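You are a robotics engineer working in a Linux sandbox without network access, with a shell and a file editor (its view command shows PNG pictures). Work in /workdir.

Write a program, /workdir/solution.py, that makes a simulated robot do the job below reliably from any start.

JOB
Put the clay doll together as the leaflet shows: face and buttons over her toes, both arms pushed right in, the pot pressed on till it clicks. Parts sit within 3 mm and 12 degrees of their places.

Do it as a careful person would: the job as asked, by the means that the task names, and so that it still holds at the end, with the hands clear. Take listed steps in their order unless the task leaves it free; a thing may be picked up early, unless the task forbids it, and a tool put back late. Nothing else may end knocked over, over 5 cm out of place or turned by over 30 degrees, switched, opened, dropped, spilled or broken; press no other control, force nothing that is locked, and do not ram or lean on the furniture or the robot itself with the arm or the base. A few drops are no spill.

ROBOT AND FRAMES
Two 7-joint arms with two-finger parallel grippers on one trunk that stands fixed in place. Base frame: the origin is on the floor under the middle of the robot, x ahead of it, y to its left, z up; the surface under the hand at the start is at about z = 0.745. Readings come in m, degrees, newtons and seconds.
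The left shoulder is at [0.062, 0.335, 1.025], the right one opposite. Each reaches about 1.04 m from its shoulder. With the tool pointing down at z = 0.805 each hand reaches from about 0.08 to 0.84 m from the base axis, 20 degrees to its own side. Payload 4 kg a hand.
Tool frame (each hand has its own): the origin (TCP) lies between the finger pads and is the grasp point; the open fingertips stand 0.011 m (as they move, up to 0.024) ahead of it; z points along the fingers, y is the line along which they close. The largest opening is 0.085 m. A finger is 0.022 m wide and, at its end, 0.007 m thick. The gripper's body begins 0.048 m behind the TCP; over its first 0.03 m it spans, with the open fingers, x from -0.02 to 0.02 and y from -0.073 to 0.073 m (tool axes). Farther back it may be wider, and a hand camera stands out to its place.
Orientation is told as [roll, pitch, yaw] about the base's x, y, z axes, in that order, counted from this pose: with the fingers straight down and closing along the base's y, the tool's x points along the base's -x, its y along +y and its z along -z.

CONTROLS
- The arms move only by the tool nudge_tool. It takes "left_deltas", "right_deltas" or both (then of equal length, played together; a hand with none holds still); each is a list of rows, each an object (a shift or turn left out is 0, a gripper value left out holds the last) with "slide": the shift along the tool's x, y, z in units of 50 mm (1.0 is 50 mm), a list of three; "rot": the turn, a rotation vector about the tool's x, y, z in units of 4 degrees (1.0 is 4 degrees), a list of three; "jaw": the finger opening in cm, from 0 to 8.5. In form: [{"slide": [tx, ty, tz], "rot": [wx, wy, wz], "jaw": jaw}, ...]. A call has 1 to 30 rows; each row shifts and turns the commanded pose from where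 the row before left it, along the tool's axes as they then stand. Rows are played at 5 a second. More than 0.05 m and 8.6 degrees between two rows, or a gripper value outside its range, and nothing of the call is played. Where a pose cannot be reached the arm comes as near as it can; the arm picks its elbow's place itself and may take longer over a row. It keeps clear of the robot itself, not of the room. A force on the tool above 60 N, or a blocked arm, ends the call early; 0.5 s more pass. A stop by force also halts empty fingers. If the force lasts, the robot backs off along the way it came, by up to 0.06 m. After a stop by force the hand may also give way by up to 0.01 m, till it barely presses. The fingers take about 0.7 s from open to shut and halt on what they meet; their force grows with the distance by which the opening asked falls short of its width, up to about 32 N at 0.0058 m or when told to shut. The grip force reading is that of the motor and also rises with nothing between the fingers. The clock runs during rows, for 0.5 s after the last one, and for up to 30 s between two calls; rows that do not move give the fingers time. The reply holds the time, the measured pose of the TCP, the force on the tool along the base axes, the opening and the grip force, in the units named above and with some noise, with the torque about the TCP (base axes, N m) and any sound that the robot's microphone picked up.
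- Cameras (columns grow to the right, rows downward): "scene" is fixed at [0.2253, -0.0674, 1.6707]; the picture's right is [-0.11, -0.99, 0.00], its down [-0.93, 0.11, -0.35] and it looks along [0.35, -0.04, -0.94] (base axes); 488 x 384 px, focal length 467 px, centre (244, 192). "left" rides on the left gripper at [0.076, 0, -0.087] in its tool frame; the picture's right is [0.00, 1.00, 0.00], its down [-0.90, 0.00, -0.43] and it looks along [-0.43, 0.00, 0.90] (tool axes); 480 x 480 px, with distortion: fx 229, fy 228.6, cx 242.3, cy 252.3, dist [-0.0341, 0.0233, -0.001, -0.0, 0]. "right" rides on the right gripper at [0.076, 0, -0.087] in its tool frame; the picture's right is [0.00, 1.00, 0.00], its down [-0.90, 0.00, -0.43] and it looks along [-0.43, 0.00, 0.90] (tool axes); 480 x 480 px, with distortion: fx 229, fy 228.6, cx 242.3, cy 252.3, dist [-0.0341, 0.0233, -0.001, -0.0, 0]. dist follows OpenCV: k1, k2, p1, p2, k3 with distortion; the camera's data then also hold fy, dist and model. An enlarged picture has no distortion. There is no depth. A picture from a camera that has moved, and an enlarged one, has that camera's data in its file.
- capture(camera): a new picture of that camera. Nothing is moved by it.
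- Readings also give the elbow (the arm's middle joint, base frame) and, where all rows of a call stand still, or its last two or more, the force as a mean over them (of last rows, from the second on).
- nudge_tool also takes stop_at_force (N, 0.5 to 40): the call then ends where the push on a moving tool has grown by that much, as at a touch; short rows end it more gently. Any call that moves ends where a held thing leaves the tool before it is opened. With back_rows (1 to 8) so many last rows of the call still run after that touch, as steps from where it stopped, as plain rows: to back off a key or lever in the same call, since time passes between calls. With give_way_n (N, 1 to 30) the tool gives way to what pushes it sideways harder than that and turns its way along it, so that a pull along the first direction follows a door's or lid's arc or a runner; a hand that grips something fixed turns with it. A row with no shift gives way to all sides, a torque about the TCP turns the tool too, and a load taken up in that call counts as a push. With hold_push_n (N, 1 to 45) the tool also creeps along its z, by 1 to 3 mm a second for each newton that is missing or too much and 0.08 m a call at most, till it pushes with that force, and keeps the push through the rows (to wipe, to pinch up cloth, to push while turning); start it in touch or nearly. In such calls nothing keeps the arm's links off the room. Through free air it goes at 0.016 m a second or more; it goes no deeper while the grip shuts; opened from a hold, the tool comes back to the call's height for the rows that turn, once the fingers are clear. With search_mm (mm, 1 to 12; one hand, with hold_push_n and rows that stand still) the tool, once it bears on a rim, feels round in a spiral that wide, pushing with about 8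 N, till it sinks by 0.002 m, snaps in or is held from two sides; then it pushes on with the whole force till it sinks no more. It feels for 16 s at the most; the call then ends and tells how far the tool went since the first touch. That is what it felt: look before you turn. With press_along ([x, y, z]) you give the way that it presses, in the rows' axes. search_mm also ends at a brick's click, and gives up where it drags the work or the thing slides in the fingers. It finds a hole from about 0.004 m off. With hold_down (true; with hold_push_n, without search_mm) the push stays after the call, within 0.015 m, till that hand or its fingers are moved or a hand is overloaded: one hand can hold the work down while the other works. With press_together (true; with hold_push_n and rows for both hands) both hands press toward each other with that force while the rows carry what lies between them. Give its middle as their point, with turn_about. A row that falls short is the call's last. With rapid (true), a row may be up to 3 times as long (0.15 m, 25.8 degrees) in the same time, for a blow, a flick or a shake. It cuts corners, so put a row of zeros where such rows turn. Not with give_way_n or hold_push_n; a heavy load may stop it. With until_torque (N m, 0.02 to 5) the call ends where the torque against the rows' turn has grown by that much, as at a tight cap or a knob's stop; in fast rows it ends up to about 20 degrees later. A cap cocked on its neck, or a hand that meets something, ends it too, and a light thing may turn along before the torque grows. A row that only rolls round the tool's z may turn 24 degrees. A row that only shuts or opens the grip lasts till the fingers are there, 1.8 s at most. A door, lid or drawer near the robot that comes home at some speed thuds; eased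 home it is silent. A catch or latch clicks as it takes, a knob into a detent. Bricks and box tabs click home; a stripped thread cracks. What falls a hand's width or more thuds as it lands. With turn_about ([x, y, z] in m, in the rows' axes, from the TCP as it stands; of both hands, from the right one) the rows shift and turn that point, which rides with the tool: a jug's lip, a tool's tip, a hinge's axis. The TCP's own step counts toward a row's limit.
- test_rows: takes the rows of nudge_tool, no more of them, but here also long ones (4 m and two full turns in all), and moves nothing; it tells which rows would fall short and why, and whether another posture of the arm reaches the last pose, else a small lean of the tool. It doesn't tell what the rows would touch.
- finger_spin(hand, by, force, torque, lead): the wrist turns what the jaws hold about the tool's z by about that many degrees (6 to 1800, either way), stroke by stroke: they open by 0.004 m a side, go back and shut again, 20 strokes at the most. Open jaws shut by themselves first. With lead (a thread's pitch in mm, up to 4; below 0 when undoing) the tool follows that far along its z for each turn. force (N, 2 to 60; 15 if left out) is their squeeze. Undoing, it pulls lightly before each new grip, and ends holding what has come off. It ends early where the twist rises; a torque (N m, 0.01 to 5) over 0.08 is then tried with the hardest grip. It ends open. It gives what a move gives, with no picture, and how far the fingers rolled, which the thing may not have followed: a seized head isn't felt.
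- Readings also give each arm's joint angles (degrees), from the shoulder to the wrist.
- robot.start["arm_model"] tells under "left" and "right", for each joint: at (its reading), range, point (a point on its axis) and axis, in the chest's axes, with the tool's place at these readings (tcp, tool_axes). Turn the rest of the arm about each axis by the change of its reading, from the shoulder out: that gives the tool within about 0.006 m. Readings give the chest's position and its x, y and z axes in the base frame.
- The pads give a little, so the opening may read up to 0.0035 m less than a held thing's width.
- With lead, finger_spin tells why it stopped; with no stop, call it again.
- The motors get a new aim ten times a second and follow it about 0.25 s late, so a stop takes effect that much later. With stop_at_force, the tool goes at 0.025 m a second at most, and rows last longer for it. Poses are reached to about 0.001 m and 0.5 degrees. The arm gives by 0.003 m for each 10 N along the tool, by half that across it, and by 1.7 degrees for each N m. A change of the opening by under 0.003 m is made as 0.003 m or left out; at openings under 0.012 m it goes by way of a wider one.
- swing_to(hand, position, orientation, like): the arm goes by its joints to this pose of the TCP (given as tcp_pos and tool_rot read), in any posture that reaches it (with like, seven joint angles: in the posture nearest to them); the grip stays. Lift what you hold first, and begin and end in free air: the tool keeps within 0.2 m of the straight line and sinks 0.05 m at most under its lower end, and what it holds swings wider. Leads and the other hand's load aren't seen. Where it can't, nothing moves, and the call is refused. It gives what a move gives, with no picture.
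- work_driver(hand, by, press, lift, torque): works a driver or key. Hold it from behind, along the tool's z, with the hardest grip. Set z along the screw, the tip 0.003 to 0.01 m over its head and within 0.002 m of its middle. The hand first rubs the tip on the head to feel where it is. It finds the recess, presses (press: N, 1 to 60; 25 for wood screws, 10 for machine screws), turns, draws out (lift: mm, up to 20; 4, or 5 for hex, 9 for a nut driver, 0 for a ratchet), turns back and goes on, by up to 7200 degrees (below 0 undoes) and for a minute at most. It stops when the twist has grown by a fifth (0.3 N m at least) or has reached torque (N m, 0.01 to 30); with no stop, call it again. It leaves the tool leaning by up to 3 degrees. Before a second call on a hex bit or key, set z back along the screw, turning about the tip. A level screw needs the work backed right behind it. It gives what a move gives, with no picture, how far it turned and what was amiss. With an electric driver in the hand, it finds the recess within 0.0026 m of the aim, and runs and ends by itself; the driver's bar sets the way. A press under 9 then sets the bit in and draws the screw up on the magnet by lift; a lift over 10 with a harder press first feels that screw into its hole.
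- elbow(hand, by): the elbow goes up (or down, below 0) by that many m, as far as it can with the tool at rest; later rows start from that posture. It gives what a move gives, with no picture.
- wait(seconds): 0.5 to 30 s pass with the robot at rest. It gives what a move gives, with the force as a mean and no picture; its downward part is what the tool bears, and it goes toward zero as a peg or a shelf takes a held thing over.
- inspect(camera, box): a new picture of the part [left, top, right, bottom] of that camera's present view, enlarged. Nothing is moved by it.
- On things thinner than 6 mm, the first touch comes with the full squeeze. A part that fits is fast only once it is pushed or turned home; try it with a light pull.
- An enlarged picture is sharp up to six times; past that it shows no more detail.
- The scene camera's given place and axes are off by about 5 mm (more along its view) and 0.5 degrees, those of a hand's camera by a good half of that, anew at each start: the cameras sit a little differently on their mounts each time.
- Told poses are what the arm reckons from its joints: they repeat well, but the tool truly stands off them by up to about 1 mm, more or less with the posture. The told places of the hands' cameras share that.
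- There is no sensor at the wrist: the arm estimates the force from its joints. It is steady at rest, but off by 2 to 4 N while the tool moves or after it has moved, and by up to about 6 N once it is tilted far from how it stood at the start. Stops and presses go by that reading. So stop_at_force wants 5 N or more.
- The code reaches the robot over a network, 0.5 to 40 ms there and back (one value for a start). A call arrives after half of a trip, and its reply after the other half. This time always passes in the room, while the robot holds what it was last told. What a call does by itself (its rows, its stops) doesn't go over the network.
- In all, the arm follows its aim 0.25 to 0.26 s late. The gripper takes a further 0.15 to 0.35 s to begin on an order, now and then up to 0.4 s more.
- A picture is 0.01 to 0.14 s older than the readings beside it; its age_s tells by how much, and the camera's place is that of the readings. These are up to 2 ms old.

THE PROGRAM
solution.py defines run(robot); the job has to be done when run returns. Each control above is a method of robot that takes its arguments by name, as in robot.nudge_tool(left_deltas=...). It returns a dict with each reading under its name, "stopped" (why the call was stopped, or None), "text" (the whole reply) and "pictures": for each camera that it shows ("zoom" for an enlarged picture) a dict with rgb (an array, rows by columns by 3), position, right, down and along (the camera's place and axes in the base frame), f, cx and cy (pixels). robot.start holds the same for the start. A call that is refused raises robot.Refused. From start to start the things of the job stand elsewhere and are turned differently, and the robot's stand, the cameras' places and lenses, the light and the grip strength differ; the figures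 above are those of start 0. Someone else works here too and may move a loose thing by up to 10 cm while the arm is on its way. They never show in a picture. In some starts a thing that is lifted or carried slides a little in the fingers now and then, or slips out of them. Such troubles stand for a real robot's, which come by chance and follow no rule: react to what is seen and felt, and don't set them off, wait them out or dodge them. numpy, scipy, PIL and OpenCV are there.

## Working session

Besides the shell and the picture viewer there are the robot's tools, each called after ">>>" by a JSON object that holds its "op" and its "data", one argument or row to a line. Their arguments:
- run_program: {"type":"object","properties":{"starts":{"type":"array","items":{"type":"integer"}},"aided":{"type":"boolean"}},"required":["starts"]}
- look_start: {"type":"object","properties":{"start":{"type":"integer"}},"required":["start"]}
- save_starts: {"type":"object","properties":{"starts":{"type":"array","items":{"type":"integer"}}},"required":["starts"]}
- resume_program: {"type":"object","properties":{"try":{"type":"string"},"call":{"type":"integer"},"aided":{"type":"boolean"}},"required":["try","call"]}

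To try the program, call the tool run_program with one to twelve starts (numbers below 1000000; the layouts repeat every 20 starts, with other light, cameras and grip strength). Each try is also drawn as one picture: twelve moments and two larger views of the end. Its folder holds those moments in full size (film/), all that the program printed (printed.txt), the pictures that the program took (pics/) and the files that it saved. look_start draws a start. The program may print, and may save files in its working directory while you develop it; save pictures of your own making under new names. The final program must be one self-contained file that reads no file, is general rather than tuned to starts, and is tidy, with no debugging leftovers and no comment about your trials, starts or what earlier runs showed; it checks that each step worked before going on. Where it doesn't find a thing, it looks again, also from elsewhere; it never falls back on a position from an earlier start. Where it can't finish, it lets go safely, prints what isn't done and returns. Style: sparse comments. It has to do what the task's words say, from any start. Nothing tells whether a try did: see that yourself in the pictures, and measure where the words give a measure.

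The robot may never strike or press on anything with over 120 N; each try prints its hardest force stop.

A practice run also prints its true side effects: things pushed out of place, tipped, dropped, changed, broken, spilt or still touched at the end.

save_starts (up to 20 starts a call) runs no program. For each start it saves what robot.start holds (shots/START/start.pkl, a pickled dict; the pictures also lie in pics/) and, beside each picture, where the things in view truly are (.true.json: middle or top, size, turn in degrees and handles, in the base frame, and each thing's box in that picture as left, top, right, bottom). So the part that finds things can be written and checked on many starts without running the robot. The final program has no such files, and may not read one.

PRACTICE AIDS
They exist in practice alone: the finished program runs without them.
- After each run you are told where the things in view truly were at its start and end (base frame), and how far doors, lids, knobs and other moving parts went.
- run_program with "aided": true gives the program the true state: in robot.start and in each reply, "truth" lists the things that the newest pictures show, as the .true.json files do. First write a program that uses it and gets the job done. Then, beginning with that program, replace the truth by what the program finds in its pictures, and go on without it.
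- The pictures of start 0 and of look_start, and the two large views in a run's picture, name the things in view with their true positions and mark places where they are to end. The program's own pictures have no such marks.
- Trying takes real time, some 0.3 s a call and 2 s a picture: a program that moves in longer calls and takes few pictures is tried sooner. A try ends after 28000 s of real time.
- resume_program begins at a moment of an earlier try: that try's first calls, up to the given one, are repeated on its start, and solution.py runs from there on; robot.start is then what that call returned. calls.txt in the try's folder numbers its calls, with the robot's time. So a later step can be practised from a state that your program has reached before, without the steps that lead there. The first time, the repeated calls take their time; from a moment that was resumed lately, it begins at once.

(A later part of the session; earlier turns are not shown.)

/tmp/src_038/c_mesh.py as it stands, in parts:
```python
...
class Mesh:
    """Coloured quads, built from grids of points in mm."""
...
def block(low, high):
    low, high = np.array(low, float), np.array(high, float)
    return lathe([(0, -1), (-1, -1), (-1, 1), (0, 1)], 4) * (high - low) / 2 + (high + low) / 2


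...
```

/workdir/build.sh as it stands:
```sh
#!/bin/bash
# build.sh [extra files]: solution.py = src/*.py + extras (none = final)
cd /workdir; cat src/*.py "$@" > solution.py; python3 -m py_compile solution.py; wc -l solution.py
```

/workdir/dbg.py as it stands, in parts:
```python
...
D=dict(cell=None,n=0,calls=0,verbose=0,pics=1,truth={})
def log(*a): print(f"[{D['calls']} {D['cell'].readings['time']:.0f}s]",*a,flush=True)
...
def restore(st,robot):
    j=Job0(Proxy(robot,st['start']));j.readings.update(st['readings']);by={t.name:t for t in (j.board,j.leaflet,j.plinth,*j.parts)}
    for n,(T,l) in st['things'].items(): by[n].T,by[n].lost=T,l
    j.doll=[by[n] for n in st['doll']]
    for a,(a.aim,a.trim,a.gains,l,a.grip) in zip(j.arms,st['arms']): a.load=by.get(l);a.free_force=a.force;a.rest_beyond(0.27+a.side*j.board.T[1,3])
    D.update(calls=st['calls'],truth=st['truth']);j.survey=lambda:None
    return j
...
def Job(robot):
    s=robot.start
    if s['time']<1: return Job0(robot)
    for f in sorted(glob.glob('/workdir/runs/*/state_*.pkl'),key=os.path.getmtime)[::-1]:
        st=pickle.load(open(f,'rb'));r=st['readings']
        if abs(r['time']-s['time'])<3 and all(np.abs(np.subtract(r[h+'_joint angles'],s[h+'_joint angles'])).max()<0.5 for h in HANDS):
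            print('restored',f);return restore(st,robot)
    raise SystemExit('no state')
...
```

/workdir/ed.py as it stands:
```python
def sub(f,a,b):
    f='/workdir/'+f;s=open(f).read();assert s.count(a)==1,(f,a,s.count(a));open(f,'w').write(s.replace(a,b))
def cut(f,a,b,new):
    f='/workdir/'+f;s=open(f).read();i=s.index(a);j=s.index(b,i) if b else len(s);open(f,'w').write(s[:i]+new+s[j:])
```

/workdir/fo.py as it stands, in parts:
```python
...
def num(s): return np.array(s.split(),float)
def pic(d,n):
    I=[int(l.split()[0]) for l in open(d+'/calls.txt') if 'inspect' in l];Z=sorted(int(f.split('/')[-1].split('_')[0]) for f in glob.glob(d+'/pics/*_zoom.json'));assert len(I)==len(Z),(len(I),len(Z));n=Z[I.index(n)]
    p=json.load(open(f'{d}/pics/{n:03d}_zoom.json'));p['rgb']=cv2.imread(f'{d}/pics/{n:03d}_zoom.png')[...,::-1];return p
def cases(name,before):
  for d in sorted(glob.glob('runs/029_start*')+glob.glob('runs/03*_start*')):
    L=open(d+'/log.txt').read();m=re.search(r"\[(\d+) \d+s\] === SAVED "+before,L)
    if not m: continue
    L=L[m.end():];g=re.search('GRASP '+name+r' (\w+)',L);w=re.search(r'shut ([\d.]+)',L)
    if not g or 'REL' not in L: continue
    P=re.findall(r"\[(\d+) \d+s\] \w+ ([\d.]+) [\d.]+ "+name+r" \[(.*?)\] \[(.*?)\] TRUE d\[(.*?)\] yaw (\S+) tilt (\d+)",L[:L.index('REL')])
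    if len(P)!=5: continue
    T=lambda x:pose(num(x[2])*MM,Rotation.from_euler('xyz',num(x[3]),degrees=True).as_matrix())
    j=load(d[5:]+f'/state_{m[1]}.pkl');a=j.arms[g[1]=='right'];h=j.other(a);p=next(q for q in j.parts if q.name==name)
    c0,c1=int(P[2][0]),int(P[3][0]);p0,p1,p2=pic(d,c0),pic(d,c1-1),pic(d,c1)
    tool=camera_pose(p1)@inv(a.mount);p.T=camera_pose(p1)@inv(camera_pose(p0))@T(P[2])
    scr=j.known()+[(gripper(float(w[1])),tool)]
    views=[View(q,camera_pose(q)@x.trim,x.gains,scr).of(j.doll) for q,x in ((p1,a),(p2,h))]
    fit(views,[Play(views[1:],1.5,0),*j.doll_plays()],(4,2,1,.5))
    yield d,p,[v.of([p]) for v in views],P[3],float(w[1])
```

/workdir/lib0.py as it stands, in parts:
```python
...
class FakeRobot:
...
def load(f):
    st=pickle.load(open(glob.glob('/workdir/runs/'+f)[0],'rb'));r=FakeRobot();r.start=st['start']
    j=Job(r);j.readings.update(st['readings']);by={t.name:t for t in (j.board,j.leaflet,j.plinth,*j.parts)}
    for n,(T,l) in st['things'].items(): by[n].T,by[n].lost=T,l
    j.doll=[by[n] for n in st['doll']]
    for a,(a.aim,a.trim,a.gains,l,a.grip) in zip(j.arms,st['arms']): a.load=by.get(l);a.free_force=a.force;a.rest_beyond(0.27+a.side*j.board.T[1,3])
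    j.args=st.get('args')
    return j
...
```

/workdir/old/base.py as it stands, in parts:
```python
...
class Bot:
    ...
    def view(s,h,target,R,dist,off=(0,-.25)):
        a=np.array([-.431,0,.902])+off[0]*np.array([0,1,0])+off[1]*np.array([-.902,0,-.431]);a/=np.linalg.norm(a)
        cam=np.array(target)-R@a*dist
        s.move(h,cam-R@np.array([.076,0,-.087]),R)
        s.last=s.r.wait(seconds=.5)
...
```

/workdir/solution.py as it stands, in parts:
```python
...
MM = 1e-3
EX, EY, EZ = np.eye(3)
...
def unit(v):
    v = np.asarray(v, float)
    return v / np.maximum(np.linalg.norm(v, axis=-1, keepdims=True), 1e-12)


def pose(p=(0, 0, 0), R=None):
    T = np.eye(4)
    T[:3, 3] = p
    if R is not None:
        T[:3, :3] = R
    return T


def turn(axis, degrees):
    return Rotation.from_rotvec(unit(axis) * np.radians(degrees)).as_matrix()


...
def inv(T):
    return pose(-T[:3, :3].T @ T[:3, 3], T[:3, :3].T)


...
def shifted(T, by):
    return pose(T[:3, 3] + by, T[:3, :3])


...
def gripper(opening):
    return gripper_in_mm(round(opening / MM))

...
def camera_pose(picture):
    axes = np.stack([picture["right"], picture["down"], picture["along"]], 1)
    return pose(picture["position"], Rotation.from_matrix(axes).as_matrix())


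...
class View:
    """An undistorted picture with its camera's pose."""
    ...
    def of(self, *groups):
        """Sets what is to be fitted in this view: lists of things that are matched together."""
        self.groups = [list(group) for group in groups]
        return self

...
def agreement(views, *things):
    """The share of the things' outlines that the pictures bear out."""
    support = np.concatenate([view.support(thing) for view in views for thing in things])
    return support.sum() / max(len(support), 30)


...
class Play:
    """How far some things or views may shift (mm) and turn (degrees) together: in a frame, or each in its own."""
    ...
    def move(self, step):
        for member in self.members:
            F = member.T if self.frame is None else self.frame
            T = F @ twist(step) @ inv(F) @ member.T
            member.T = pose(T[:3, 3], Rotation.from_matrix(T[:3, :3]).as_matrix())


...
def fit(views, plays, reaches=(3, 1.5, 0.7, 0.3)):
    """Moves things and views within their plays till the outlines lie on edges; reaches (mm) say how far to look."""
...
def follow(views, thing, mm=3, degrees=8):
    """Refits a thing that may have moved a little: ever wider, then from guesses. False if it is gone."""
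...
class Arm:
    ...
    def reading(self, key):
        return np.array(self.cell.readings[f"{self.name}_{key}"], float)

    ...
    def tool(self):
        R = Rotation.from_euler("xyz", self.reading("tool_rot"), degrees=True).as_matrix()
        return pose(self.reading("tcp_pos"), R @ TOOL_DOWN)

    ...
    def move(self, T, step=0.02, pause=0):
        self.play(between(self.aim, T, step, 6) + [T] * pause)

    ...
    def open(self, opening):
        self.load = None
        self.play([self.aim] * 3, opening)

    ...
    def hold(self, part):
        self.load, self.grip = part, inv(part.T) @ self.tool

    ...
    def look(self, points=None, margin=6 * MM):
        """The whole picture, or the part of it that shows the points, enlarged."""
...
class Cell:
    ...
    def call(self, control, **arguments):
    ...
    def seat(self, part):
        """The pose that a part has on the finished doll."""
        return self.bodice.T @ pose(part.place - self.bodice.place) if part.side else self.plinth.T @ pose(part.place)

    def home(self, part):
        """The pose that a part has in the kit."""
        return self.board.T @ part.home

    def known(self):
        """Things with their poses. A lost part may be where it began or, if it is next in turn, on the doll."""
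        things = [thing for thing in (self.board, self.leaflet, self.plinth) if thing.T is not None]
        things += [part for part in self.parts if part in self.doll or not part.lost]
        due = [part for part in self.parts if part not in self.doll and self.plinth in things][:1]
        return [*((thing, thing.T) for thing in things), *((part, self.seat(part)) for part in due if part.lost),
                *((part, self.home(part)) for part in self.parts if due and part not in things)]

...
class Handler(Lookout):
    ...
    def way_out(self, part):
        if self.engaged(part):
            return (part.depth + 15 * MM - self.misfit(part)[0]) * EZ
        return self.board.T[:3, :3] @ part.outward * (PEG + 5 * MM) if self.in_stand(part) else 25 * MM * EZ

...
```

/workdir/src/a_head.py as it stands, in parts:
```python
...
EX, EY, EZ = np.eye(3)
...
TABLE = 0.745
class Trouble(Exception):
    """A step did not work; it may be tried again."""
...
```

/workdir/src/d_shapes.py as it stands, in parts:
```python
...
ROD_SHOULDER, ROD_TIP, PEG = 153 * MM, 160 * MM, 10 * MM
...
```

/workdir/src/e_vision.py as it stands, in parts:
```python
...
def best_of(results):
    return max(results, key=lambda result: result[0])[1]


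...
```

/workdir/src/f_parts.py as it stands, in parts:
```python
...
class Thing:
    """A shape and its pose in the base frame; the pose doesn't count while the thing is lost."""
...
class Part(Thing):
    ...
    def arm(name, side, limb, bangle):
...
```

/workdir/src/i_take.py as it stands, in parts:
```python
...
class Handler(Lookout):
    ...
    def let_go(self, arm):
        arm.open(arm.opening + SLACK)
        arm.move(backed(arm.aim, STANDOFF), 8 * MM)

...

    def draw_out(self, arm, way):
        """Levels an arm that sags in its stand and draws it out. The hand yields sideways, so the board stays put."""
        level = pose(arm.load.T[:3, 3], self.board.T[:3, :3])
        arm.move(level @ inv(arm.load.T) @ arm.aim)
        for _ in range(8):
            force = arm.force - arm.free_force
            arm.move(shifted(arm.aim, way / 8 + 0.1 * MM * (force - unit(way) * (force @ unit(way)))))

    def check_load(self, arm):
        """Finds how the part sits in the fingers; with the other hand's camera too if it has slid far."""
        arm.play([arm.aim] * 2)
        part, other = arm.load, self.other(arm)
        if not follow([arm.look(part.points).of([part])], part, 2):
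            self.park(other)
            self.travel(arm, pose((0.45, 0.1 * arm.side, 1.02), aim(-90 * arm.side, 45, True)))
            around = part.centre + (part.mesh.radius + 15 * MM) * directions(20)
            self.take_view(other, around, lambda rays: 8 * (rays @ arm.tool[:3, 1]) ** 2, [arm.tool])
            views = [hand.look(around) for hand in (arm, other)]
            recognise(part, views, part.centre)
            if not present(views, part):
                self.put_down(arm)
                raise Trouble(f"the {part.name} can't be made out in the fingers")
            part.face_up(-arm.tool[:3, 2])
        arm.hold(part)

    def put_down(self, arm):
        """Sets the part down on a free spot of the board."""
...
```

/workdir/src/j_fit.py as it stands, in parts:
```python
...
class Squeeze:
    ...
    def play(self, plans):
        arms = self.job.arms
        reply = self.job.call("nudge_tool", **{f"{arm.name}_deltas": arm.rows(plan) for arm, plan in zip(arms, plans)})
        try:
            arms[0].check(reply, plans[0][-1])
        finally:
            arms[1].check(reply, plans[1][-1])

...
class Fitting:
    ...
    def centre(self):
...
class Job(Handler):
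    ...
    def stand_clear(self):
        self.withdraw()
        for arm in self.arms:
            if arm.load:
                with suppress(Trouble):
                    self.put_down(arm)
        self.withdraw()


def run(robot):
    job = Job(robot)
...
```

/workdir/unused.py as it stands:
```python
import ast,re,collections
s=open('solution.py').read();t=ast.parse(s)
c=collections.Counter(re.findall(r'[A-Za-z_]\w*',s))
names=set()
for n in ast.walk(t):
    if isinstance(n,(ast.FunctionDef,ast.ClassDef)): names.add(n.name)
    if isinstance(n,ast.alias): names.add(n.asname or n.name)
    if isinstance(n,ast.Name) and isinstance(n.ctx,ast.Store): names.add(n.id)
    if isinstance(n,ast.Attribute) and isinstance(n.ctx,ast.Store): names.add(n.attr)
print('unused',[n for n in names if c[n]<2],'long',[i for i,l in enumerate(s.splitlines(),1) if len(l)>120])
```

```bash
cd /workdir; grep -n "def make_board" -A16 src/d_shapes.py; grep -n "PEG =\|PEG," src/d_shapes.py | head; grep -n "def box" -A8 src/*.py; sed -n 1,175p src/e_vision.py; cat exp.py | head -30
```

```text
76:def make_board():
77-    rings = [(125, 270, -10), (125, 270, 0), (119, 264, 0), (0, 0, 0)]
78-    slab = np.array([[(x, y, z), (-x, y, z), (-x, -y, z), (x, -y, z)] for x, y, z in rings], float)
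79-    seat = lathe([(8, 0), (8, 8), (2, 8), (2, 17), (0, 17)], 20)
80-    seats = [(seat + (*spot, 0), "wood") for spot in SEATS.values()]
81-    return Mesh((slab, ["wood", "wood", "purple"]), (block((41, -213, 0), (59, -187, 56.6)), "wood"), *seats)
82-
83-
84-def make_leaflet():
85-    """Origin: the middle of its foot."""
86-    return Mesh((block((0, -210, 0), (3, 210, 297)) @ turn(EY, 28).T + 2 * EZ, "white"))
87-
88-
89-def make_finger():
90-    """Origin: the middle of the pad's end; y points out of the grip."""
91-    a = np.radians(np.linspace(0, 90, 5))
92-    side = np.vstack([[10.9, 0, -37.3], np.stack([6.2 + 4.7 * np.cos(a), 0 * a, 4.7 * (np.sin(a) - 1)], 1)])
9:ROD_SHOULDER, ROD_TIP, PEG = 153 * MM, 160 * MM, 10 * MM

# ---------------------------------------------------------------- vision

def camera_pose(picture):
    axes = np.stack([picture["right"], picture["down"], picture["along"]], 1)
    return pose(picture["position"], Rotation.from_matrix(axes).as_matrix())


def lookup(image, xy):
    """Interpolated values of an image at points (..., 2); 0 outside of it."""
    flat = np.asarray(xy, np.float32).reshape(-1, 2)
    padded = np.resize(flat, (-(-len(flat) // 1024), 1024, 2))
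    values = cv2.remap(image, padded, None, cv2.INTER_LINEAR).reshape(padded.size // 2, -1)[:len(flat)]
    return values.reshape(xy.shape[:-1] + image.shape[2:])


def likeness(rgb):
    """For each known colour, how like it the pixels are: from -1 to 1."""
    r, g, b = np.moveaxis(np.float32(rgb) + 3, -1, 0)
    chroma, brightness = 3 * (r - g + 1j * (g - b)) / (r + g + b), np.maximum(np.maximum(r, g), b) / 255
    maps = np.empty((len(COLOURS), *r.shape), np.float32)
    for k, (first, last, width, (low, high)) in enumerate(COLOURS.values()):
        way = complex(*last) - complex(*first)
        d = (chroma - complex(*first)) / way
        like = np.exp(-0.5 * np.minimum(np.abs(d - d.real.clip(0, 1)) * abs(way) / width, 6) ** 2)
        lit = (0.5 + 8 * np.minimum(brightness - low, high - brightness)).clip(0, 1)
        maps[k] = 2.2 * lit * like / (like + 0.1) - 1
    return maps


class View:
    """An undistorted picture with its camera's pose."""

    def __init__(self, picture, T, gains=1, screens=()):
        self.T, self.gains, self.screens = T, gains, list(screens)
        self.f, self.c = picture["f"], np.array([picture["cx"], picture["cy"]]) - 0.5
        self.rgb = np.ascontiguousarray(picture["rgb"], np.uint8)
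        if picture.get("dist") is not None:
            K = np.array([[self.f, 0, self.c[0]], [0, self.f, self.c[1]], [0, 0, 1]])
            lens = K * [1, picture["fy"] / self.f, 1]
            self.rgb = cv2.undistort(self.rgb, lens, np.array(picture["dist"], float), None, K)
        self.size = np.array(self.rgb.shape[1::-1])
        self.groups = []

    def reduced(self, by):
        rgb = cv2.resize(self.rgb, None, fx=1 / by, fy=1 / by, interpolation=cv2.INTER_AREA)
        cx, cy = (self.c + 0.5) / by
        return View({"rgb": rgb, "f": self.f / by, "cx": cx, "cy": cy}, self.T, self.gains, self.screens)

    def of(self, *groups):
        """Sets what is to be fitted in this view: lists of things that are matched together."""
        self.groups = [list(group) for group in groups]
        return self

    @cached_property
    def grain(self):
        tone = np.sqrt(cv2.GaussianBlur(self.rgb.astype(np.float32), (0, 0), 1.0) + 6)
        gx, gy = cv2.Scharr(tone, -1, 1, 0) / 32, cv2.Scharr(tone, -1, 0, 1) / 32
        return np.dstack([(gx * gx - gy * gy).sum(2), 2 * (gx * gy).sum(2)])

    @cached_property
    def likeness(self):
        return likeness(cv2.GaussianBlur(self.rgb, (0, 0), 0.8) * self.gains)

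    def project(self, points):
        p = (points - self.T[:3, 3]) @ self.T[:3, :3]
        return self.f * p[..., :2] / np.maximum(p[..., 2:], 1e-3) + self.c

    def inside(self, pixels, border=4):
        return ((pixels > border) & (pixels < self.size - 1 - border)).all(-1)

    def hidden(self, points):
        """Which points are hidden: by the fitted things as they stand now, by all else as it stood at the time."""
        fitted = [thing for group in self.groups for thing in group]
        hidden = np.zeros(len(points), bool)
        for thing, T in [*((thing, thing.T) for thing in fitted), *(s for s in self.screens if s[0] not in fitted)]:
            back = inv(T)
            hidden[~hidden] = thing.mesh.hides(apply(back, self.T[:3, 3]), apply(back, points[~hidden]))
        return hidden

    def unexplained(self, sought):
        """1 where the picture shows nothing known but the bare board or table, else 0."""
        mask = np.ones(self.rgb.shape[:2], np.uint8)
        for thing, T in self.screens:
            if thing is not sought:
                mesh = thing.mesh
                corners = apply(T, mesh.vertices)[mesh.quads[mesh.colours != list(COLOURS).index("purple")]]
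                ahead = ((corners - self.T[:3, 3]) @ self.T[:3, 2] > 0.02).all(1)
                for quad in np.rint(self.project(corners[ahead])).astype(np.int32):
                    cv2.fillConvexPoly(mask, quad, 0)
        return cv2.erode(mask, None).astype(np.float32)

    def edginess(self, pixels, normals):
        """How steeply the picture changes along the normals, and not across them."""
        g = lookup(self.grain, pixels)
        nx, ny = normals[..., 0], normals[..., 1]
        along = g[..., 0] * (nx * nx - ny * ny) + g[..., 1] * 2 * nx * ny
        return np.sqrt(np.maximum(0, 3 * along - 2 * np.hypot(g[..., 0], g[..., 1])))

    def outline(self, thing, count=320):
        """Visible points on a thing's outlines and creases, and their normals in the picture."""
        mesh, T = thing.mesh, thing.T
        eye = apply(inv(T), self.T[:3, 3])
        facing = (((eye - mesh.middles) * mesh.normals).sum(1) > 0)[mesh.flanks]
        edges = np.flatnonzero((facing[:, 0] != facing[:, 1]) | (mesh.sharp & facing[:, 0]))
        ends = self.project(apply(T, mesh.vertices))[mesh.edges[edges]]
        lengths = np.minimum(np.linalg.norm(ends[:, 1] - ends[:, 0], axis=1), 3000)
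        marks = np.arange(1, lengths.sum(), 2.5)
        k = np.searchsorted(np.cumsum(lengths), marks).clip(0, len(lengths) - 1)
        share = (1 - (np.cumsum(lengths)[k] - marks) / lengths[k])[:, None]
        corners = mesh.vertices[mesh.edges[edges[k]]]
        points = apply(T, corners[:, 0] * (1 - share) + corners[:, 1] * share)
        keep = np.flatnonzero(self.inside(self.project(points)))
        keep = keep[::max(1, len(keep) // count)]
        k, points = k[keep], points[keep]
        normals = unit(ends[k, 1] - ends[k, 0])[:, ::-1] * [-1, 1] * np.where(facing[edges[k], :1], 1, -1)
        seen = ~self.hidden(points + 0.08 * MM * normals @ self.T[:3, :2].T)
        return points[seen], normals[seen]

    def match(self, pixels, normals, reach):
        """Where an outline lies in the picture: first shifted as a whole, then point by point."""
        if reach > 3:
            steps = np.linspace(-reach, reach, 2 * int(min(reach / 1.4, 22)) + 1)
            shifts = np.stack(np.meshgrid(steps, steps), -1).reshape(-1, 1, 2)
            e = self.edginess(pixels[::2] + shifts, normals[::2])
            score = (e / (e + 0.15)).mean(1) * (1 - 0.15 * (shifts[:, 0] ** 2).sum(1) / reach ** 2)
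            pixels = pixels + shifts[score.argmax()]
        width = np.clip(reach / 2, 1.2, 4)
        offsets = np.arange(-20, 21) * 0.4
        line = pixels[:, None] + offsets[:, None] * normals[:, None]
        along = normals[:, None, ::-1] * [-1, 1]
        e = sum(self.edginess(line + t * along, normals[:, None]) for t in (-1.5, 0, 1.5)) / 3
        before, middle, after = e[:, :-2], e[:, 1:-1], e[:, 2:]
        strength = ((middle >= before) & (middle > after)) * middle ** 2 / (middle ** 2 + 0.1 ** 2)
        best = np.arange(len(e)), (strength * np.exp(-0.5 * (offsets[1:-1] / width) ** 2)).argmax(1)
        fine = 0.2 * (before[best] - after[best]) / np.minimum(before[best] + after[best] - 2 * middle[best], -1e-9)
        offset = offsets[1:-1][best[1]] + fine.clip(-0.2, 0.2)
        return pixels + offset[:, None] * normals, strength[best] * (np.abs(offset) < 2.5 * width)

    def support(self, thing):
        """For each visible point of a thing's outline, whether the picture has an edge there."""
        points, normals = self.outline(thing)
        if len(points) < 10:
            return np.zeros(0, bool)
        pixels = self.project(points)
        found, strength = self.match(pixels, normals, 3)
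        allowed = 0.8 + 0.1 * MM * self.f / np.linalg.norm(points - self.T[:3, 3], axis=1)
        return (np.linalg.norm(found - pixels, axis=1) < allowed) & (strength > 0.4)

    def accounted(self, thing):
        """How many of the picture's edge pixels lie on a thing's outline."""
        edges = np.argwhere(np.linalg.norm(self.grain, axis=2) > 0.1)[:, ::-1]
        outline = self.project(self.outline(thing, 1000)[0])
        return np.isfinite(cKDTree(outline).query(edges, distance_upper_bound=2)[0]).sum()


def agreement(views, *things):
    """The share of the things' outlines that the pictures bear out."""
    support = np.concatenate([view.support(thing) for view in views for thing in things])
    return support.sum() / max(len(support), 30)


def colouring(views, thing):
    """The share of a thing's visible surface that has its colour in the pictures."""
    points, colours, _, _ = thing.mesh.looks
    points, right = apply(thing.T, points + thing.mesh.centre), []
    for view in views:
        pixels = view.project(points)
        seen = view.inside(pixels) & ~view.hidden(points)
        column, row = np.rint(pixels[seen]).astype(int).T
        like = likeness(cv2.GaussianBlur(view.rgb, (0, 0), 0.8)[row, column] * view.gains)
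        right.extend(like[colours[seen], np.arange(len(row))] > -0.5)
    return np.sum(right) / max(len(right), 10)



_play0=Arm.play;X={}
def _dropplay(a,poses,jaw=None):
    if not X:
        X['rng']=r=np.random.default_rng(int(abs(a.lens['position'][0])*1e6+abs(a.lens['f'])*1e3))
        X['todo']={'skirt',*r.choice([p.name for p in a.cell.parts[1:]],2,replace=False)};log('WILL DROP',X['todo'])
    f=sys._getframe(1)
    if a.load and a.load.name in X['todo'] and f.f_code.co_name=='travel' and X['rng'].random()<.6:
        X['todo'].remove(a.load.name);k=X['rng'].integers(1,len(poses)+1);p=a.load
        _play0(a,poses[:k]);log('DROP',desc(p));a.load=None
        _play0(a,[a.aim]*5,a.opening+.012);_play0(a,[a.aim]*6,0);a.load=p
        a.check({'stopped':'left the tool'},a.aim)
    _play0(a,poses,jaw)
Arm.play=_dropplay
```

>>> {"op": "save_starts", "data": {
  "starts": [185]
}}

```text
shots/185: start.pkl, pics/000_scene.true.json, pics/000_right.true.json, pics/000_left.true.json
```

```bash
cd /workdir && cat > mk185.py <<'EOF'
exec(open('fo.py').read())
d='runs/049_start185';r=FakeRobot();r.start=pickle.load(open('shots/185/start.pkl','rb'));j=Job(r);a=j.arms[0]
j.board.T=pose((.628,-.085,.755));j.board.lost=False;j.plinth.T=j.board.T;j.plinth.lost=False
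o=load('048_start10/state_75.pkl');j.leaflet.T=pose((.84,-.093,.745),turn(EZ,-3));j.leaflet.lost=False
for p in j.parts[:-2]: p.T=j.seat(p);p.lost=False;j.doll.append(p)
for p in j.parts[-2:]: p.T=j.home(p);p.lost=False
p=j.parts[-2]
P=[pic(d,n) for n in(613,615)];V=[View(q,camera_pose(q),1,j.known()+[(gripper(.021),camera_pose(q)@inv(a.mount))]).of([p],[j.board]) for q in P]
fit(V,[Play(V,4,0)],(8,4,2,1,.5));follow([v.of([p]) for v in V],p,(3,3,.5),.05)
a.trim=inv(camera_pose(P[1]))@V[1].T;print(a.trim[:3,3]*1000,agreement(V,p),agreement([v.of([j.board]) for v in V],j.board),p.T[:3,3])
st=dict(start=r.start,readings={},things={t.name:(t.T,t.lost) for t in (j.board,j.leaflet,j.plinth,*j.parts)},doll=[t.name for t in j.doll],arms=[(x.aim,x.trim,x.gains,None,None) for x in j.arms],calls=620,truth={})
pickle.dump(st,open('st185.pkl','wb'))
EOF
./py mk185.py; cat > exp0.py <<'EOF'

def setup(robot):
    st=pickle.load(open('/workdir/st185.pkl','rb'));st['readings']={k:v for k,v in robot.start.items() if k!='pictures'}
    j=restore(st,robot)
    for a in j.arms: a.aim=a.tool
    return j,j.arms[0],j.parts[-2]
def tell(j,a,tag):
    j.call('capture',camera='scene');T=D['truth'];b,l,r=T['doll board'],T.get('lowered arm'),T.get('raised arm')
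    log(tag,'tool',a.tool[:3,3]*1000,'F',a.force,'M',a.reading('moment'),'w',round(a.opening*1000,1),'board',np.array(b['centre'])*1000,b['yaw'],r and (np.array(r['centre'])*1000,r['yaw'],r['tilt']))
EOF
cat > exp.py <<'EOF'
def run0(robot):
    j,a,p=setup(robot);way=j.way_out(p);a.hold(p);tell(j,a,'start');a.free_force=0*EZ
    level = pose(p.T[:3, 3], j.board.T[:3, :3]);a.move(level @ inv(p.T) @ a.aim);tell(j,a,'level')
    for _ in range(8):
        force = a.force - a.free_force
        a.move(shifted(a.aim, way / 8 + 0.1 * MM * (force - unit(way) * (force @ unit(way)))));tell(j,a,'draw')
    a.look(p.points,20*MM)
    a.open(.02);tell(j,a,'open');a.look(p.points,20*MM)
EOF
./build.sh dbg.py exp0.py exp.py
```

```text
[-0.9   1.65 -6.92] 0.7815533980582524 0.9193324061196105 [ 0.68 -0.27  0.8 ]
2288 solution.py
```

>>> {"op": "resume_program", "data": {
  "try": "049_start185",
  "call": 620,
  "aided": true
}}

```text
start 185: the program ran to its end; ended at 975 s after 23 calls; force stops 0; side effects: none; picture: runs/051_start185/film.png
truly, at the start (base frame, m): doll skirt middle [0.678, 0.04, 0.788], turned -90.0 degrees; doll belt middle [0.573, 0.12, 0.767], turned -90.0 degrees; doll bodice middle [0.678, 0.12, 0.779], turned -90.0 degrees; doll necklace middle [0.573, 0.04, 0.766], turned -90.0 degrees; doll head middle [0.713, -0.119, 0.772], turned -14.0 degrees; head pad middle [0.573, -0.29, 0.766], turned -90.0 degrees; raised arm middle [0.678, -0.264, 0.83], turned -90.0 degrees; lowered arm middle [0.67, -0.303, 0.789], turned -90.0 degrees; doll pot middle [0.565, -0.183, 0.767], turned 25.0 degrees; doll plinth middle [0.628, -0.085, 0.835], turned -90.0 degrees; doll board middle [0.628, -0.085, 0.778], turned -90.0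 degrees
truly, at the end (base frame, m): doll skirt middle [0.626, -0.075, 0.794], turned -89.0 degrees; doll belt middle [0.625, -0.075, 0.823], turned -90.0 degrees; doll bodice middle [0.625, -0.075, 0.843], turned -89.0 degrees; doll necklace middle [0.626, -0.075, 0.862], turned -89.0 degrees; doll head middle [0.63, -0.075, 0.883], turned -89.0 degrees; head pad middle [0.625, -0.075, 0.903], turned -89.0 degrees; raised arm middle [0.678, -0.251, 0.83], turned -91.0 degrees; lowered arm middle [0.67, -0.294, 0.789], turned -90.0 degrees; doll pot middle [0.626, -0.075, 0.92], turned -12.0 degrees; doll plinth middle [0.626, -0.075, 0.835], turned -90.0 degrees; doll board middle [0.627, -0.076, 0.778], turned -90.0 degrees; doll leaflet middle [0.902, -0.096, 0.878], turned -93.0 degrees
 29s cpu 1s 118MB
```

```bash
cd /workdir; cat runs/050*/log.txt | cut -c1-250
```

```text
cat: 'runs/050*/log.txt': No such file or directory
```

```bash
cd /workdir && cat runs/051*/log.txt | cut -c1-250
```

```text
[621 967s] start tool [ 672.2 -243.1  827. ] F [-1.5 -0.6  2.6] M [0.28 0.02 0.  ] w 7.9 board [628. -85. 778.] -90.0 (array([ 680., -265.,  831.]), -91.0, 3)
[623 968s] level tool [ 672.2 -243.4  827.4] F [-2.1  1.3  1.1] M [ 0.03 -0.15  0.16] w 7.9 board [628. -85. 778.] -90.0 (array([ 680., -265.,  831.]), -91.0, 3)
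[625 968s] draw tool [ 672.2 -243.3  827.4] F [ 0.8 -2.9 -0.3] M [ 0.07 -0.12  0.18] w 7.9 board [628. -85. 778.] -90.0 (array([ 680., -265.,  831.]), -91.0, 3)
[627 969s] draw tool [ 672.  -241.2  827.5] F [ 1.3 -3.2  0. ] M [ 0.02 -0.07  0.1 ] w 7.9 board [628. -85. 778.] -90.0 (array([ 680., -263.,  831.]), -91.0, 3)
[629 970s] draw tool [ 672.1 -240.7  827.5] F [ 0.2 -4.2 -0.3] M [-0.13 -0.29  0.1 ] w 7.9 board [628. -85. 778.] -90.0 (array([ 680., -262.,  831.]), -91.0, 4)
[631 971s] draw tool [ 672.  -240.4  827.3] F [ 1.  -7.1 -1.2] M [-0.07 -0.38  0.15] w 7.9 board [628. -84. 778.] -90.0 (array([ 680., -262.,  831.]), -91.0, 4)
[633 971s] draw tool [ 671.8 -238.6  827.5] F [ 0.4 -6.3  0.9] M [ 0.07 -0.41  0.17] w 7.9 board [628. -83. 778.] -90.0 (array([ 680., -260.,  831.]), -91.0, 4)
[634 972s]     l move 1 [ 671.6 -236.6  827.5] off [-0.76 -3.93 -0.46] 0.6 F [ 1.4 -9.3  1. ] w 0.0079
[635 972s] draw tool [ 671.6 -236.6  827.5] F [ 1.4 -9.3  1. ] M [ 0.41 -0.38  0.18] w 7.9 board [627. -81. 778.] -90.0 (array([ 679., -258.,  831.]), -91.0, 3)
[636 973s]     l move 1 [ 671.6 -235.7  827.3] off [-0.9  -4.91 -0.76] 0.7 F [  0.9 -10.7   0.6] w 0.0079
[637 973s] draw tool [ 671.6 -235.7  827.3] F [  0.9 -10.7   0.6] M [ 0.47 -0.4   0.19] w 7.9 board [627. -80. 778.] -90.0 (array([ 679., -257.,  831.]), -91.0, 3)
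[639 974s] draw tool [ 672.4 -231.   827.3] F [ 0.  -5.1  1.2] M [ 0.09 -0.29  0.02] w 7.9 board [627. -76. 778.] -90.0 (array([ 680., -253.,  831.]), -91.0, 3)
[642 976s] open tool [ 672.5 -230.9  827.2] F [0.5 0.  1.2] M [ 0.07 -0.17  0.08] w 19.4 board [627. -76. 778.] -90.0 (array([ 678., -251.,  830.]), -91.0, 4)
```

```bash
cd /workdir; cat > exp.py <<'EOF'
def run0(robot):
    j,a,p=setup(robot);way=j.way_out(p);a.hold(p);tell(j,a,'start');a.free_force=0*EZ
    level = pose(p.T[:3, 3], j.board.T[:3, :3]);a.move(level @ inv(p.T) @ a.aim);tell(j,a,'level')
    for _ in range(8):
        force = a.force - a.free_force
        a.move(shifted(a.aim, way / 8 + 0.1 * MM * (force - unit(way) * (force @ unit(way)))));tell(j,a,'draw')
        if (a.force-a.free_force)@unit(way)<-4:
            F=p.T;A=a.aim
            for ax in (EY,EZ,EX):
              for an in (5,-5):
                a.play([F@pose(R=turn(ax,x))@inv(F)@A for x in (an,an,0)]);tell(j,a,f'rock {ax} {an}')
    a.look(p.points,20*MM)
EOF
./build.sh dbg.py exp0.py exp.py
```

```text
2292 solution.py
```

>>> {"op": "resume_program", "data": {
  "try": "049_start185",
  "call": 620,
  "aided": true
}}

```text
start 185: the program ran to its end; ended at 983 s after 32 calls; force stops 0; side effects: dl arm up is still touched; picture: runs/052_start185/film.png
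truly, at the start (base frame, m): doll skirt middle [0.678, 0.04, 0.788], turned -90.0 degrees; doll belt middle [0.573, 0.12, 0.767], turned -90.0 degrees; doll bodice middle [0.678, 0.12, 0.779], turned -90.0 degrees; doll necklace middle [0.573, 0.04, 0.766], turned -90.0 degrees; doll head middle [0.713, -0.119, 0.772], turned -14.0 degrees; head pad middle [0.573, -0.29, 0.766], turned -90.0 degrees; raised arm middle [0.678, -0.264, 0.83], turned -90.0 degrees; lowered arm middle [0.67, -0.303, 0.789], turned -90.0 degrees; doll pot middle [0.565, -0.183, 0.767], turned 25.0 degrees; doll plinth middle [0.628, -0.085, 0.835], turned -90.0 degrees; doll board middle [0.628, -0.085, 0.778], turned -90.0 degrees
truly, at the end (base frame, m): doll skirt middle [0.626, -0.084, 0.794], turned -89.0 degrees; doll belt middle [0.626, -0.084, 0.823], turned -90.0 degrees; doll bodice middle [0.626, -0.084, 0.843], turned -90.0 degrees; doll necklace middle [0.627, -0.084, 0.862], turned -90.0 degrees; doll head middle [0.631, -0.084, 0.883], turned -90.0 degrees; raised arm middle [0.679, -0.251, 0.831], turned -96.0 degrees; lowered arm middle [0.67, -0.303, 0.789], turned -90.0 degrees; doll pot middle [0.626, -0.084, 0.92], turned -12.0 degrees; doll plinth middle [0.626, -0.084, 0.835], turned -90.0 degrees; doll board middle [0.628, -0.085, 0.778], turned -90.0 degrees; doll leaflet middle [0.902, -0.096, 0.878], turned -93.0 degrees
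 51s cpu 1s 119MB
```

```bash
cd /workdir; cat $(ls -d runs/05*_start185 | tail -1)/log.txt | sed 's/array//; s/  */ /g' | cut -c1-200
```

```text
[621 967s] start tool [ 672.2 -243.1 827. ] F [-1.5 -0.6 2.6] M [0.28 0.02 0. ] w 7.9 board [628. -85. 778.] -90.0 (([ 680., -265., 831.]), -91.0, 3)
[623 968s] level tool [ 672.2 -243.4 827.4] F [-2.1 1.3 1.1] M [ 0.02 -0.14 0.16] w 7.9 board [628. -85. 778.] -90.0 (([ 680., -265., 831.]), -91.0, 3)
[625 968s] draw tool [ 672.2 -243.3 827.4] F [ 0.8 -2.9 -0.3] M [ 0.07 -0.12 0.18] w 7.9 board [628. -85. 778.] -90.0 (([ 680., -265., 831.]), -91.0, 3)
[627 969s] draw tool [ 672. -241.2 827.5] F [ 1.3 -3.2 0. ] M [ 0.02 -0.07 0.1 ] w 7.9 board [628. -85. 778.] -90.0 (([ 680., -263., 831.]), -91.0, 3)
[629 970s] draw tool [ 672.1 -240.7 827.5] F [ 0.2 -4.2 -0.3] M [-0.13 -0.29 0.1 ] w 7.9 board [628. -85. 778.] -90.0 (([ 680., -262., 831.]), -91.0, 4)
[631 971s] rock [0. 1. 0.] 5 tool [ 671.9 -239.9 826.7] F [ 1.7 -7.5 0.4] M [ 0.25 -0.23 0.04] w 7.9 board [628. -85. 778.] -90.0 (([ 680., -262., 830.]), -92.0, 2)
[633 972s] rock [0. 1. 0.] -5 tool [ 672.5 -237.2 826.9] F [-1.5 0.6 2.2] M [ 0.18 -0.23 0.01] w 7.9 board [628. -85. 778.] -90.0 (([ 680., -259., 830.]), -94.0, 2)
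[635 974s] rock [0. 0. 1.] 5 tool [ 672.5 -237.3 827.1] F [ 1.3 -0.5 1. ] M [ 0.31 -0.32 0.03] w 7.9 board [628. -85. 778.] -90.0 (([ 680., -259., 831.]), -94.0, 2)
[637 976s] rock [0. 0. 1.] -5 tool [ 671.9 -239.2 826.9] F [ 0.4 -3.7 0.6] M [ 0.25 -0.32 0.08] w 7.9 board [628. -85. 778.] -90.0 (([ 680., -261., 830.]), -92.0, 3)
[639 977s] rock [1. 0. 0.] 5 tool [ 672.7 -237. 826.6] F [-2.3 1.3 0.2] M [-0.13 -0.3 0.1 ] w 7.9 board [628. -85. 778.] -90.0 (([ 680., -259., 830.]), -95.0, 2)
[641 978s] rock [1. 0. 0.] -5 tool [ 673.4 -235.9 827. ] F [-1.4 1.1 1.3] M [ 0.08 -0.26 0.15] w 7.9 board [628. -85. 778.] -90.0 (([ 681., -258., 831.]), -96.0, 2)
[643 980s] draw tool [ 673.1 -235.7 827. ] F [ 0.5 -0.6 0.4] M [ 0.18 -0.25 0.2 ] w 7.9 board [628. -85. 778.] -90.0 (([ 680., -258., 831.]), -96.0, 2)
[645 981s] draw tool [ 673.1 -235.2 827.3] F [ 1.8 -2.3 -0.7] M [ 0.16 -0.3 0.25] w 7.9 board [628. -85. 778.] -90.0 (([ 680., -257., 831.]), -96.0, 2)
[647 982s] draw tool [ 672.3 -232.4 826.7] F [-1.5 -0.1 -0.1] M [ 0.11 -0.49 0.18] w 7.9 board [628. -85. 778.] -90.0 (([ 680., -255., 830.]), -96.0, 2)
[649 982s] draw tool [ 671.9 -231. 826.8] F [-1.8 0.7 0.3] M [-0.06 -0.38 0.21] w 7.9 board [628. -85. 778.] -90.0 (([ 679., -253., 830.]), -96.0, 2)
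[651 983s] draw tool [ 671.9 -229.1 827.7] F [-1.1 0.3 1.3] M [ 0.21 -0.26 0.24] w 7.9 board [628. -85. 778.] -90.0 (([ 679., -251., 831.]), -96.0, 2)
```

```bash
cd /workdir; grep -n "def toes" -A8 src/d_shapes.py; cat > e.py <<'EOF'
from ed import *
sub('src/d_shapes.py','def make_board():','''def arm_stand():
    return block((41, -213, 0), (59, -187, 56.6)), "wood"


def make_board():''')
sub('src/d_shapes.py','(block((41, -213, 0), (59, -187, 56.6)), "wood"), *seats)','arm_stand(), *seats)')
cut('src/i_take.py','    def draw_out(','    def check_load(','''    def out_of_stand(self, view, part):
        """How far a view shows an arm to be out of its stand, wherever the stand is by now."""
        stand, outward = Thing("stand", Mesh(arm_stand())), self.board.T[:3, :3] @ part.outward
        follow([view.of([part])], part, 2)
        drawn = (part.T - self.home(part))[:3, 3]
        results = [(0.5, drawn @ outward)]
        for out in np.arange(0, 19, 3) * MM:
            stand.T = shifted(self.board.T, drawn - out * outward)
            fit([view.of([stand])], [Play([stand], 1.5, 0.5, pose(stand.centre))], (3, 1.5, 0.7))
            seen = (part.T - stand.T @ part.home)[:3, 3] @ outward
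            results.append((agreement([view], stand) - 10 * abs(drawn @ outward - seen), seen))
        return best_of(results)

    def draw_out(self, arm, way):
        """Levels an arm in its stand and draws it out. The hand yields sideways, and rocks a peg that jams."""
        part, outward = arm.load, unit(way)
        arm.move(pose(part.T[:3, 3], self.board.T[:3, :3]) @ inv(part.T) @ arm.aim)
        for jammed in (False, True, True):
            for _ in range(8):
                force = arm.force - arm.free_force
                arm.move(shifted(arm.aim, way / 8 + 0.1 * MM * (force - outward * (force @ outward))))
                if jammed or (arm.free_force - arm.force) @ outward > 5:
                    arm.play([part.T @ pose(R=turn(EY, a)) @ inv(part.T) @ arm.aim for a in (5, 5, 0, -5, -5, 0)])
            out = self.out_of_stand(arm.look(part.points, 20 * MM), part)
            if out > PEG + 0.5 * MM:
                return
            way = (PEG + 5 * MM - out) * outward
            dragged = (part.T - self.home(part))[:3, 3] @ outward - out
            for thing in {self.board, self.plinth, *self.parts} - {part}:
                thing.T = shifted(thing.T, dragged * outward)
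        part.lost = True
        self.let_go(arm)
        raise Trouble(f"the {part.name} sticks in its stand")

''')
sub('src/j_fit.py','''                with suppress(Trouble):
                    self.put_down(arm)
''','''                with suppress(Trouble):
                    self.put_down(arm)
            if arm.load and arm.load.centre[2] < TABLE + ROD_TIP:
                with suppress(Trouble):
                    self.let_go(arm)
''')
EOF
python3 e.py; ./build.sh; python3 unused.py; cat > t8.py <<'EOF'
exec(open('fo.py').read())
from multiprocessing import Pool
def one(x):
    d,name,before=x;L=open(d+'/log.txt').read();m=re.search(r"\[(\d+) \d+s\] === SAVED "+before,L)
    if not m: return
    L=L[m.end():];g=re.search('GRASP '+name+r' (\w+) (az \S+ tilt \d+)',L);w=re.search(r'shut ([\d.]+)',L)
    if not g or not w or 'TROUBLE' in L[:w.end()]: return
    x=re.search(r"\[(\d+) \d+s\] \w+ ([\d.]+) [\d.]+ "+name+r" \[(.*?)\] \[(.*?)\]",L[w.end():])
    j=load(d[5:]+f'/state_{m[1]}.pkl');a=j.arms[g[1]=='right'];p=next(q for q in j.parts if q.name==name)
    p.T=pose(num(x[3])*MM,Rotation.from_euler('xyz',num(x[4]),degrees=True).as_matrix());q=pic(d,int(x[1]))
    v=View(q,camera_pose(q)@a.trim,a.gains,j.known()+[(gripper(float(w[1])),camera_pose(q)@inv(a.mount))])
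    dr=(p.T-j.home(p))[:3,3]@(j.board.T[:3,:3]@p.outward)
    return f"{d[5:].replace('start','')} {name[0]} {g[1][0]} {dr*1000:.1f}>{j.out_of_stand(v,p)*1000:.1f}"
X=[(d,n,b) for d in sorted(glob.glob('runs/04[04678]_start*')+glob.glob('runs/03[78]_start*')) for n,b in(('raised arm','pot'),('lowered arm','raised arm'))]
with Pool(4) as P: print(' | '.join(r for r in P.map(one,X) if r))
st=pickle.load(open('st185.pkl','rb'));pickle.dump(st,open('runs/051_start185/x.pkl','wb'))
for d,n in(('runs/049_start185',631),('runs/051_start185',None),('runs/052_start185',None)):
    j=load('051_start185/x.pkl');a=j.arms[0];p=j.parts[-2]
    q=pic(d,n or [int(l.split()[0]) for l in open(d+'/calls.txt') if 'inspect' in l and int(l.split()[0])>620][0]) if n else None
    if q is None:
        f=sorted(glob.glob(d+'/pics/*_zoom.json'))[-2 if '051' in d else -1];q=json.load(open(f));q['rgb']=cv2.imread(f[:-4]+'png')[...,::-1]
    p.T=shifted(p.T,12*MM*EY)
    v=View(q,camera_pose(q)@a.trim,a.gains,j.known()+[(gripper(.008),camera_pose(q)@inv(a.mount))]);print(d,j.out_of_stand(v,p)*1000)
EOF
timeout 550 ./py t8.py
```

```text
12:def toes():
13-    return [(ball((-33.7, y, 15.6), (4.8, 4.6, 4.3), 16), "skin") for y in (-7, 7)]
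14-
15-
16-def make_plinth():
17-    disc = lathe([(0, 0), (38, 0), (40, 1.5), (40, 11.1), (38.1, 14), (0, 14)], 48)
18-    rod = lathe([(-3, 14), (-3, 152.2), (-2.15, 153), (2.15, 153), (2.15, 159), (1.1, 160), (0, 160)], 16)
19-    return Mesh((disc, "green"), (rod, "wood"), *toes())
20-
2189 solution.py
unused ['run'] long []
/workdir/src/d_shapes.py:104: RuntimeWarning: invalid value encountered in sqrt
  return np.sqrt(0.0575 ** 2 - (opening / 2 - 0.0056) ** 2) - 0.0331
multiprocessing.pool.RemoteTraceback: 
"""
Traceback (most recent call last):
  File "/workdir/t8.py", line 11, in one
    v=View(q,camera_pose(q)@a.trim,a.gains,j.known()+[(gripper(float(w[1])),camera_pose(q)@inv(a.mount))])
                                                       ~~~~~~~^^^^^^^^^^^^^
  File "/workdir/src/d_shapes.py", line 159, in gripper
    return gripper_in_mm(round(opening / MM))
  File "/workdir/src/d_shapes.py", line 155, in gripper_in_mm
    return Gripper(opening * MM)
  File "/workdir/src/d_shapes.py", line 136, in __init__
    self.cloud = np.vstack([Mesh(*pieces[:4]).cloud(3 * MM), Mesh(*pieces[4:]).cloud(14 * MM)])
                            ~~~~~~~~~~~~~~~~~~~~~~~^^^^^^^^
  File "/workdir/src/c_mesh.py", line 60, in cloud
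    points = np.vstack([self.vertices, self.scatter(int(4 * self.areas.sum() / spacing ** 2))[0]])
                                                    ~~~^^^^^^^^^^^^^^^^^^^^^^^^^^^^^^^^^^^^^
ValueError: cannot convert float NaN to integer
"""

The above exception was the direct cause of the following exception:

Traceback (most recent call last):
  File "/workdir/t8.py", line 15, in <module>
    with Pool(4) as P: print(' | '.join(r for r in P.map(one,X) if r))
                                                   ~~~~~^^^^^^^
ValueError: cannot convert float NaN to integer
```

```bash
cd /workdir && grep -h "shut [^0]" runs/04*_start*/log.txt runs/03[78]_start*/log.txt | head -3; sed -i "s/if not g or not w or 'TROUBLE' in L\[:w.end()\]: return/if not g or not w or 'TROUBLE' in L[:w.end()] or not .003<float(w[1])<.1: return/" t8.py; timeout 560 ./py t8.py 2>&1 | tail -20
```

```text
[634 970s]     r shut 4 [ 679.4 -230.5  817.6] off [-0.04 -5.55  4.98] 0.6 F [-1.8 -6.7  9.1] w 0.0
037_36 r l 16.7>14.6 | 037_36 l r 15.7>15.9 | 037_61 r l 15.1>14.6 | 037_61 l r 16.7>16.2 | 037_64 r l 15.5>14.8 | 037_64 l r 15.9>15.4 | 037_65 r l 15.2>15.2 | 037_65 l r 15.8>18.1 | 037_66 r l 14.0>14.5 | 037_66 l r 16.2>17.8 | 037_68 r l 15.8>15.2 | 037_68 l r 14.8>15.1 | 037_69 r l 16.2>15.1 | 037_69 l r 15.7>18.0 | 038_71 r l 14.5>14.6 | 038_71 l r 17.0>16.9 | 038_72 r l 14.3>14.2 | 038_72 l r 17.3>18.3 | 038_73 r l 15.3>14.6 | 038_73 l r 15.2>15.5 | 038_74 r l 15.9>15.4 | 038_74 l r 17.5>16.4 | 038_75 r l 13.9>13.6 | 038_75 l r 16.8>18.1 | 038_77 r l 15.6>15.4 | 038_77 l r 16.5>18.0 | 038_78 r l 14.0>13.9 | 038_78 l r 16.1>14.7 | 040_36 r l 17.5>15.3 | 040_36 l r 15.2>15.4 | 040_80 r l 15.3>15.5 | 040_80 l r 16.0>16.1 | 040_81 r l 14.7>15.1 | 040_81 l r 17.8>17.0 | 040_82 r l 15.0>14.8 |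 040_83 r l 15.5>15.0 | 040_83 l r 16.7>17.7 | 040_89 r l 15.4>15.1 | 040_89 l r 15.5>16.1 | 040_92 r l 15.1>14.8 | 040_92 l r 16.3>18.0 | 040_96 r l 15.4>14.7 | 040_96 l r 16.2>16.3 | 044_123 r l 14.1>14.3 | 044_123 l r -194.1>-189.8 | 044_140 r l 15.3>15.1 | 044_140 l r 16.6>16.4 | 044_141 r l 14.7>15.1 | 044_141 l r 16.8>17.8 | 044_142 r l 15.0>14.6 | 044_142 l r 15.6>18.0 | 044_143 r l 16.2>15.4 | 044_144 r l 15.3>15.4 | 044_144 l r 16.5>16.1 | 044_149 r l 16.1>15.2 | 044_149 l r 16.7>18.1 | 044_152 r l 15.2>15.0 | 044_152 l r 16.5>18.8 | 046_161 r l 16.0>15.3 | 046_163 r l 16.2>15.2 | 046_163 l r 15.0>15.6 | 046_165 r l 12.4>1.8 | 046_165 l r 5.3>14.6 | 046_167 r l 16.3>15.5 | 046_167 l r 16.3>15.9 | 046_170 r l 16.4>15.4 | 046_170 l r 16.3>17.9 | 046_176 r l 16.1>15.4 | 046_176 l r 17.1>16.2 | 046_177 r l 17.1>15.5 | 046_177 l r 15.2>15.7 | 047_10 r l 14.8>14.9 | 047_12 r l 15.3>14.7 | 047_12 l r 16.7>18.8 | 047_16 r l 15.5>15.3 | 047_16 l r 16.5>16.3 | 047_19 r l 14.5>14.5 | 047_19 l r 17.5>16.0 | 047_7 r l 15.3>15.4 | 047_7 l r 15.6>15.3 | 048_17 r l 15.9>15.1 | 048_17 l r 17.9>15.9 | 048_4 r l 16.5>15.6 | 048_4 l r 15.7>17.8 | 048_7 r l 15.1>15.3 | 048_7 l r 16.1>15.8
runs/049_start185 2.6815267895087813
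runs/051_start185 13.382960411808975
runs/052_start185 14.014399849556769
```

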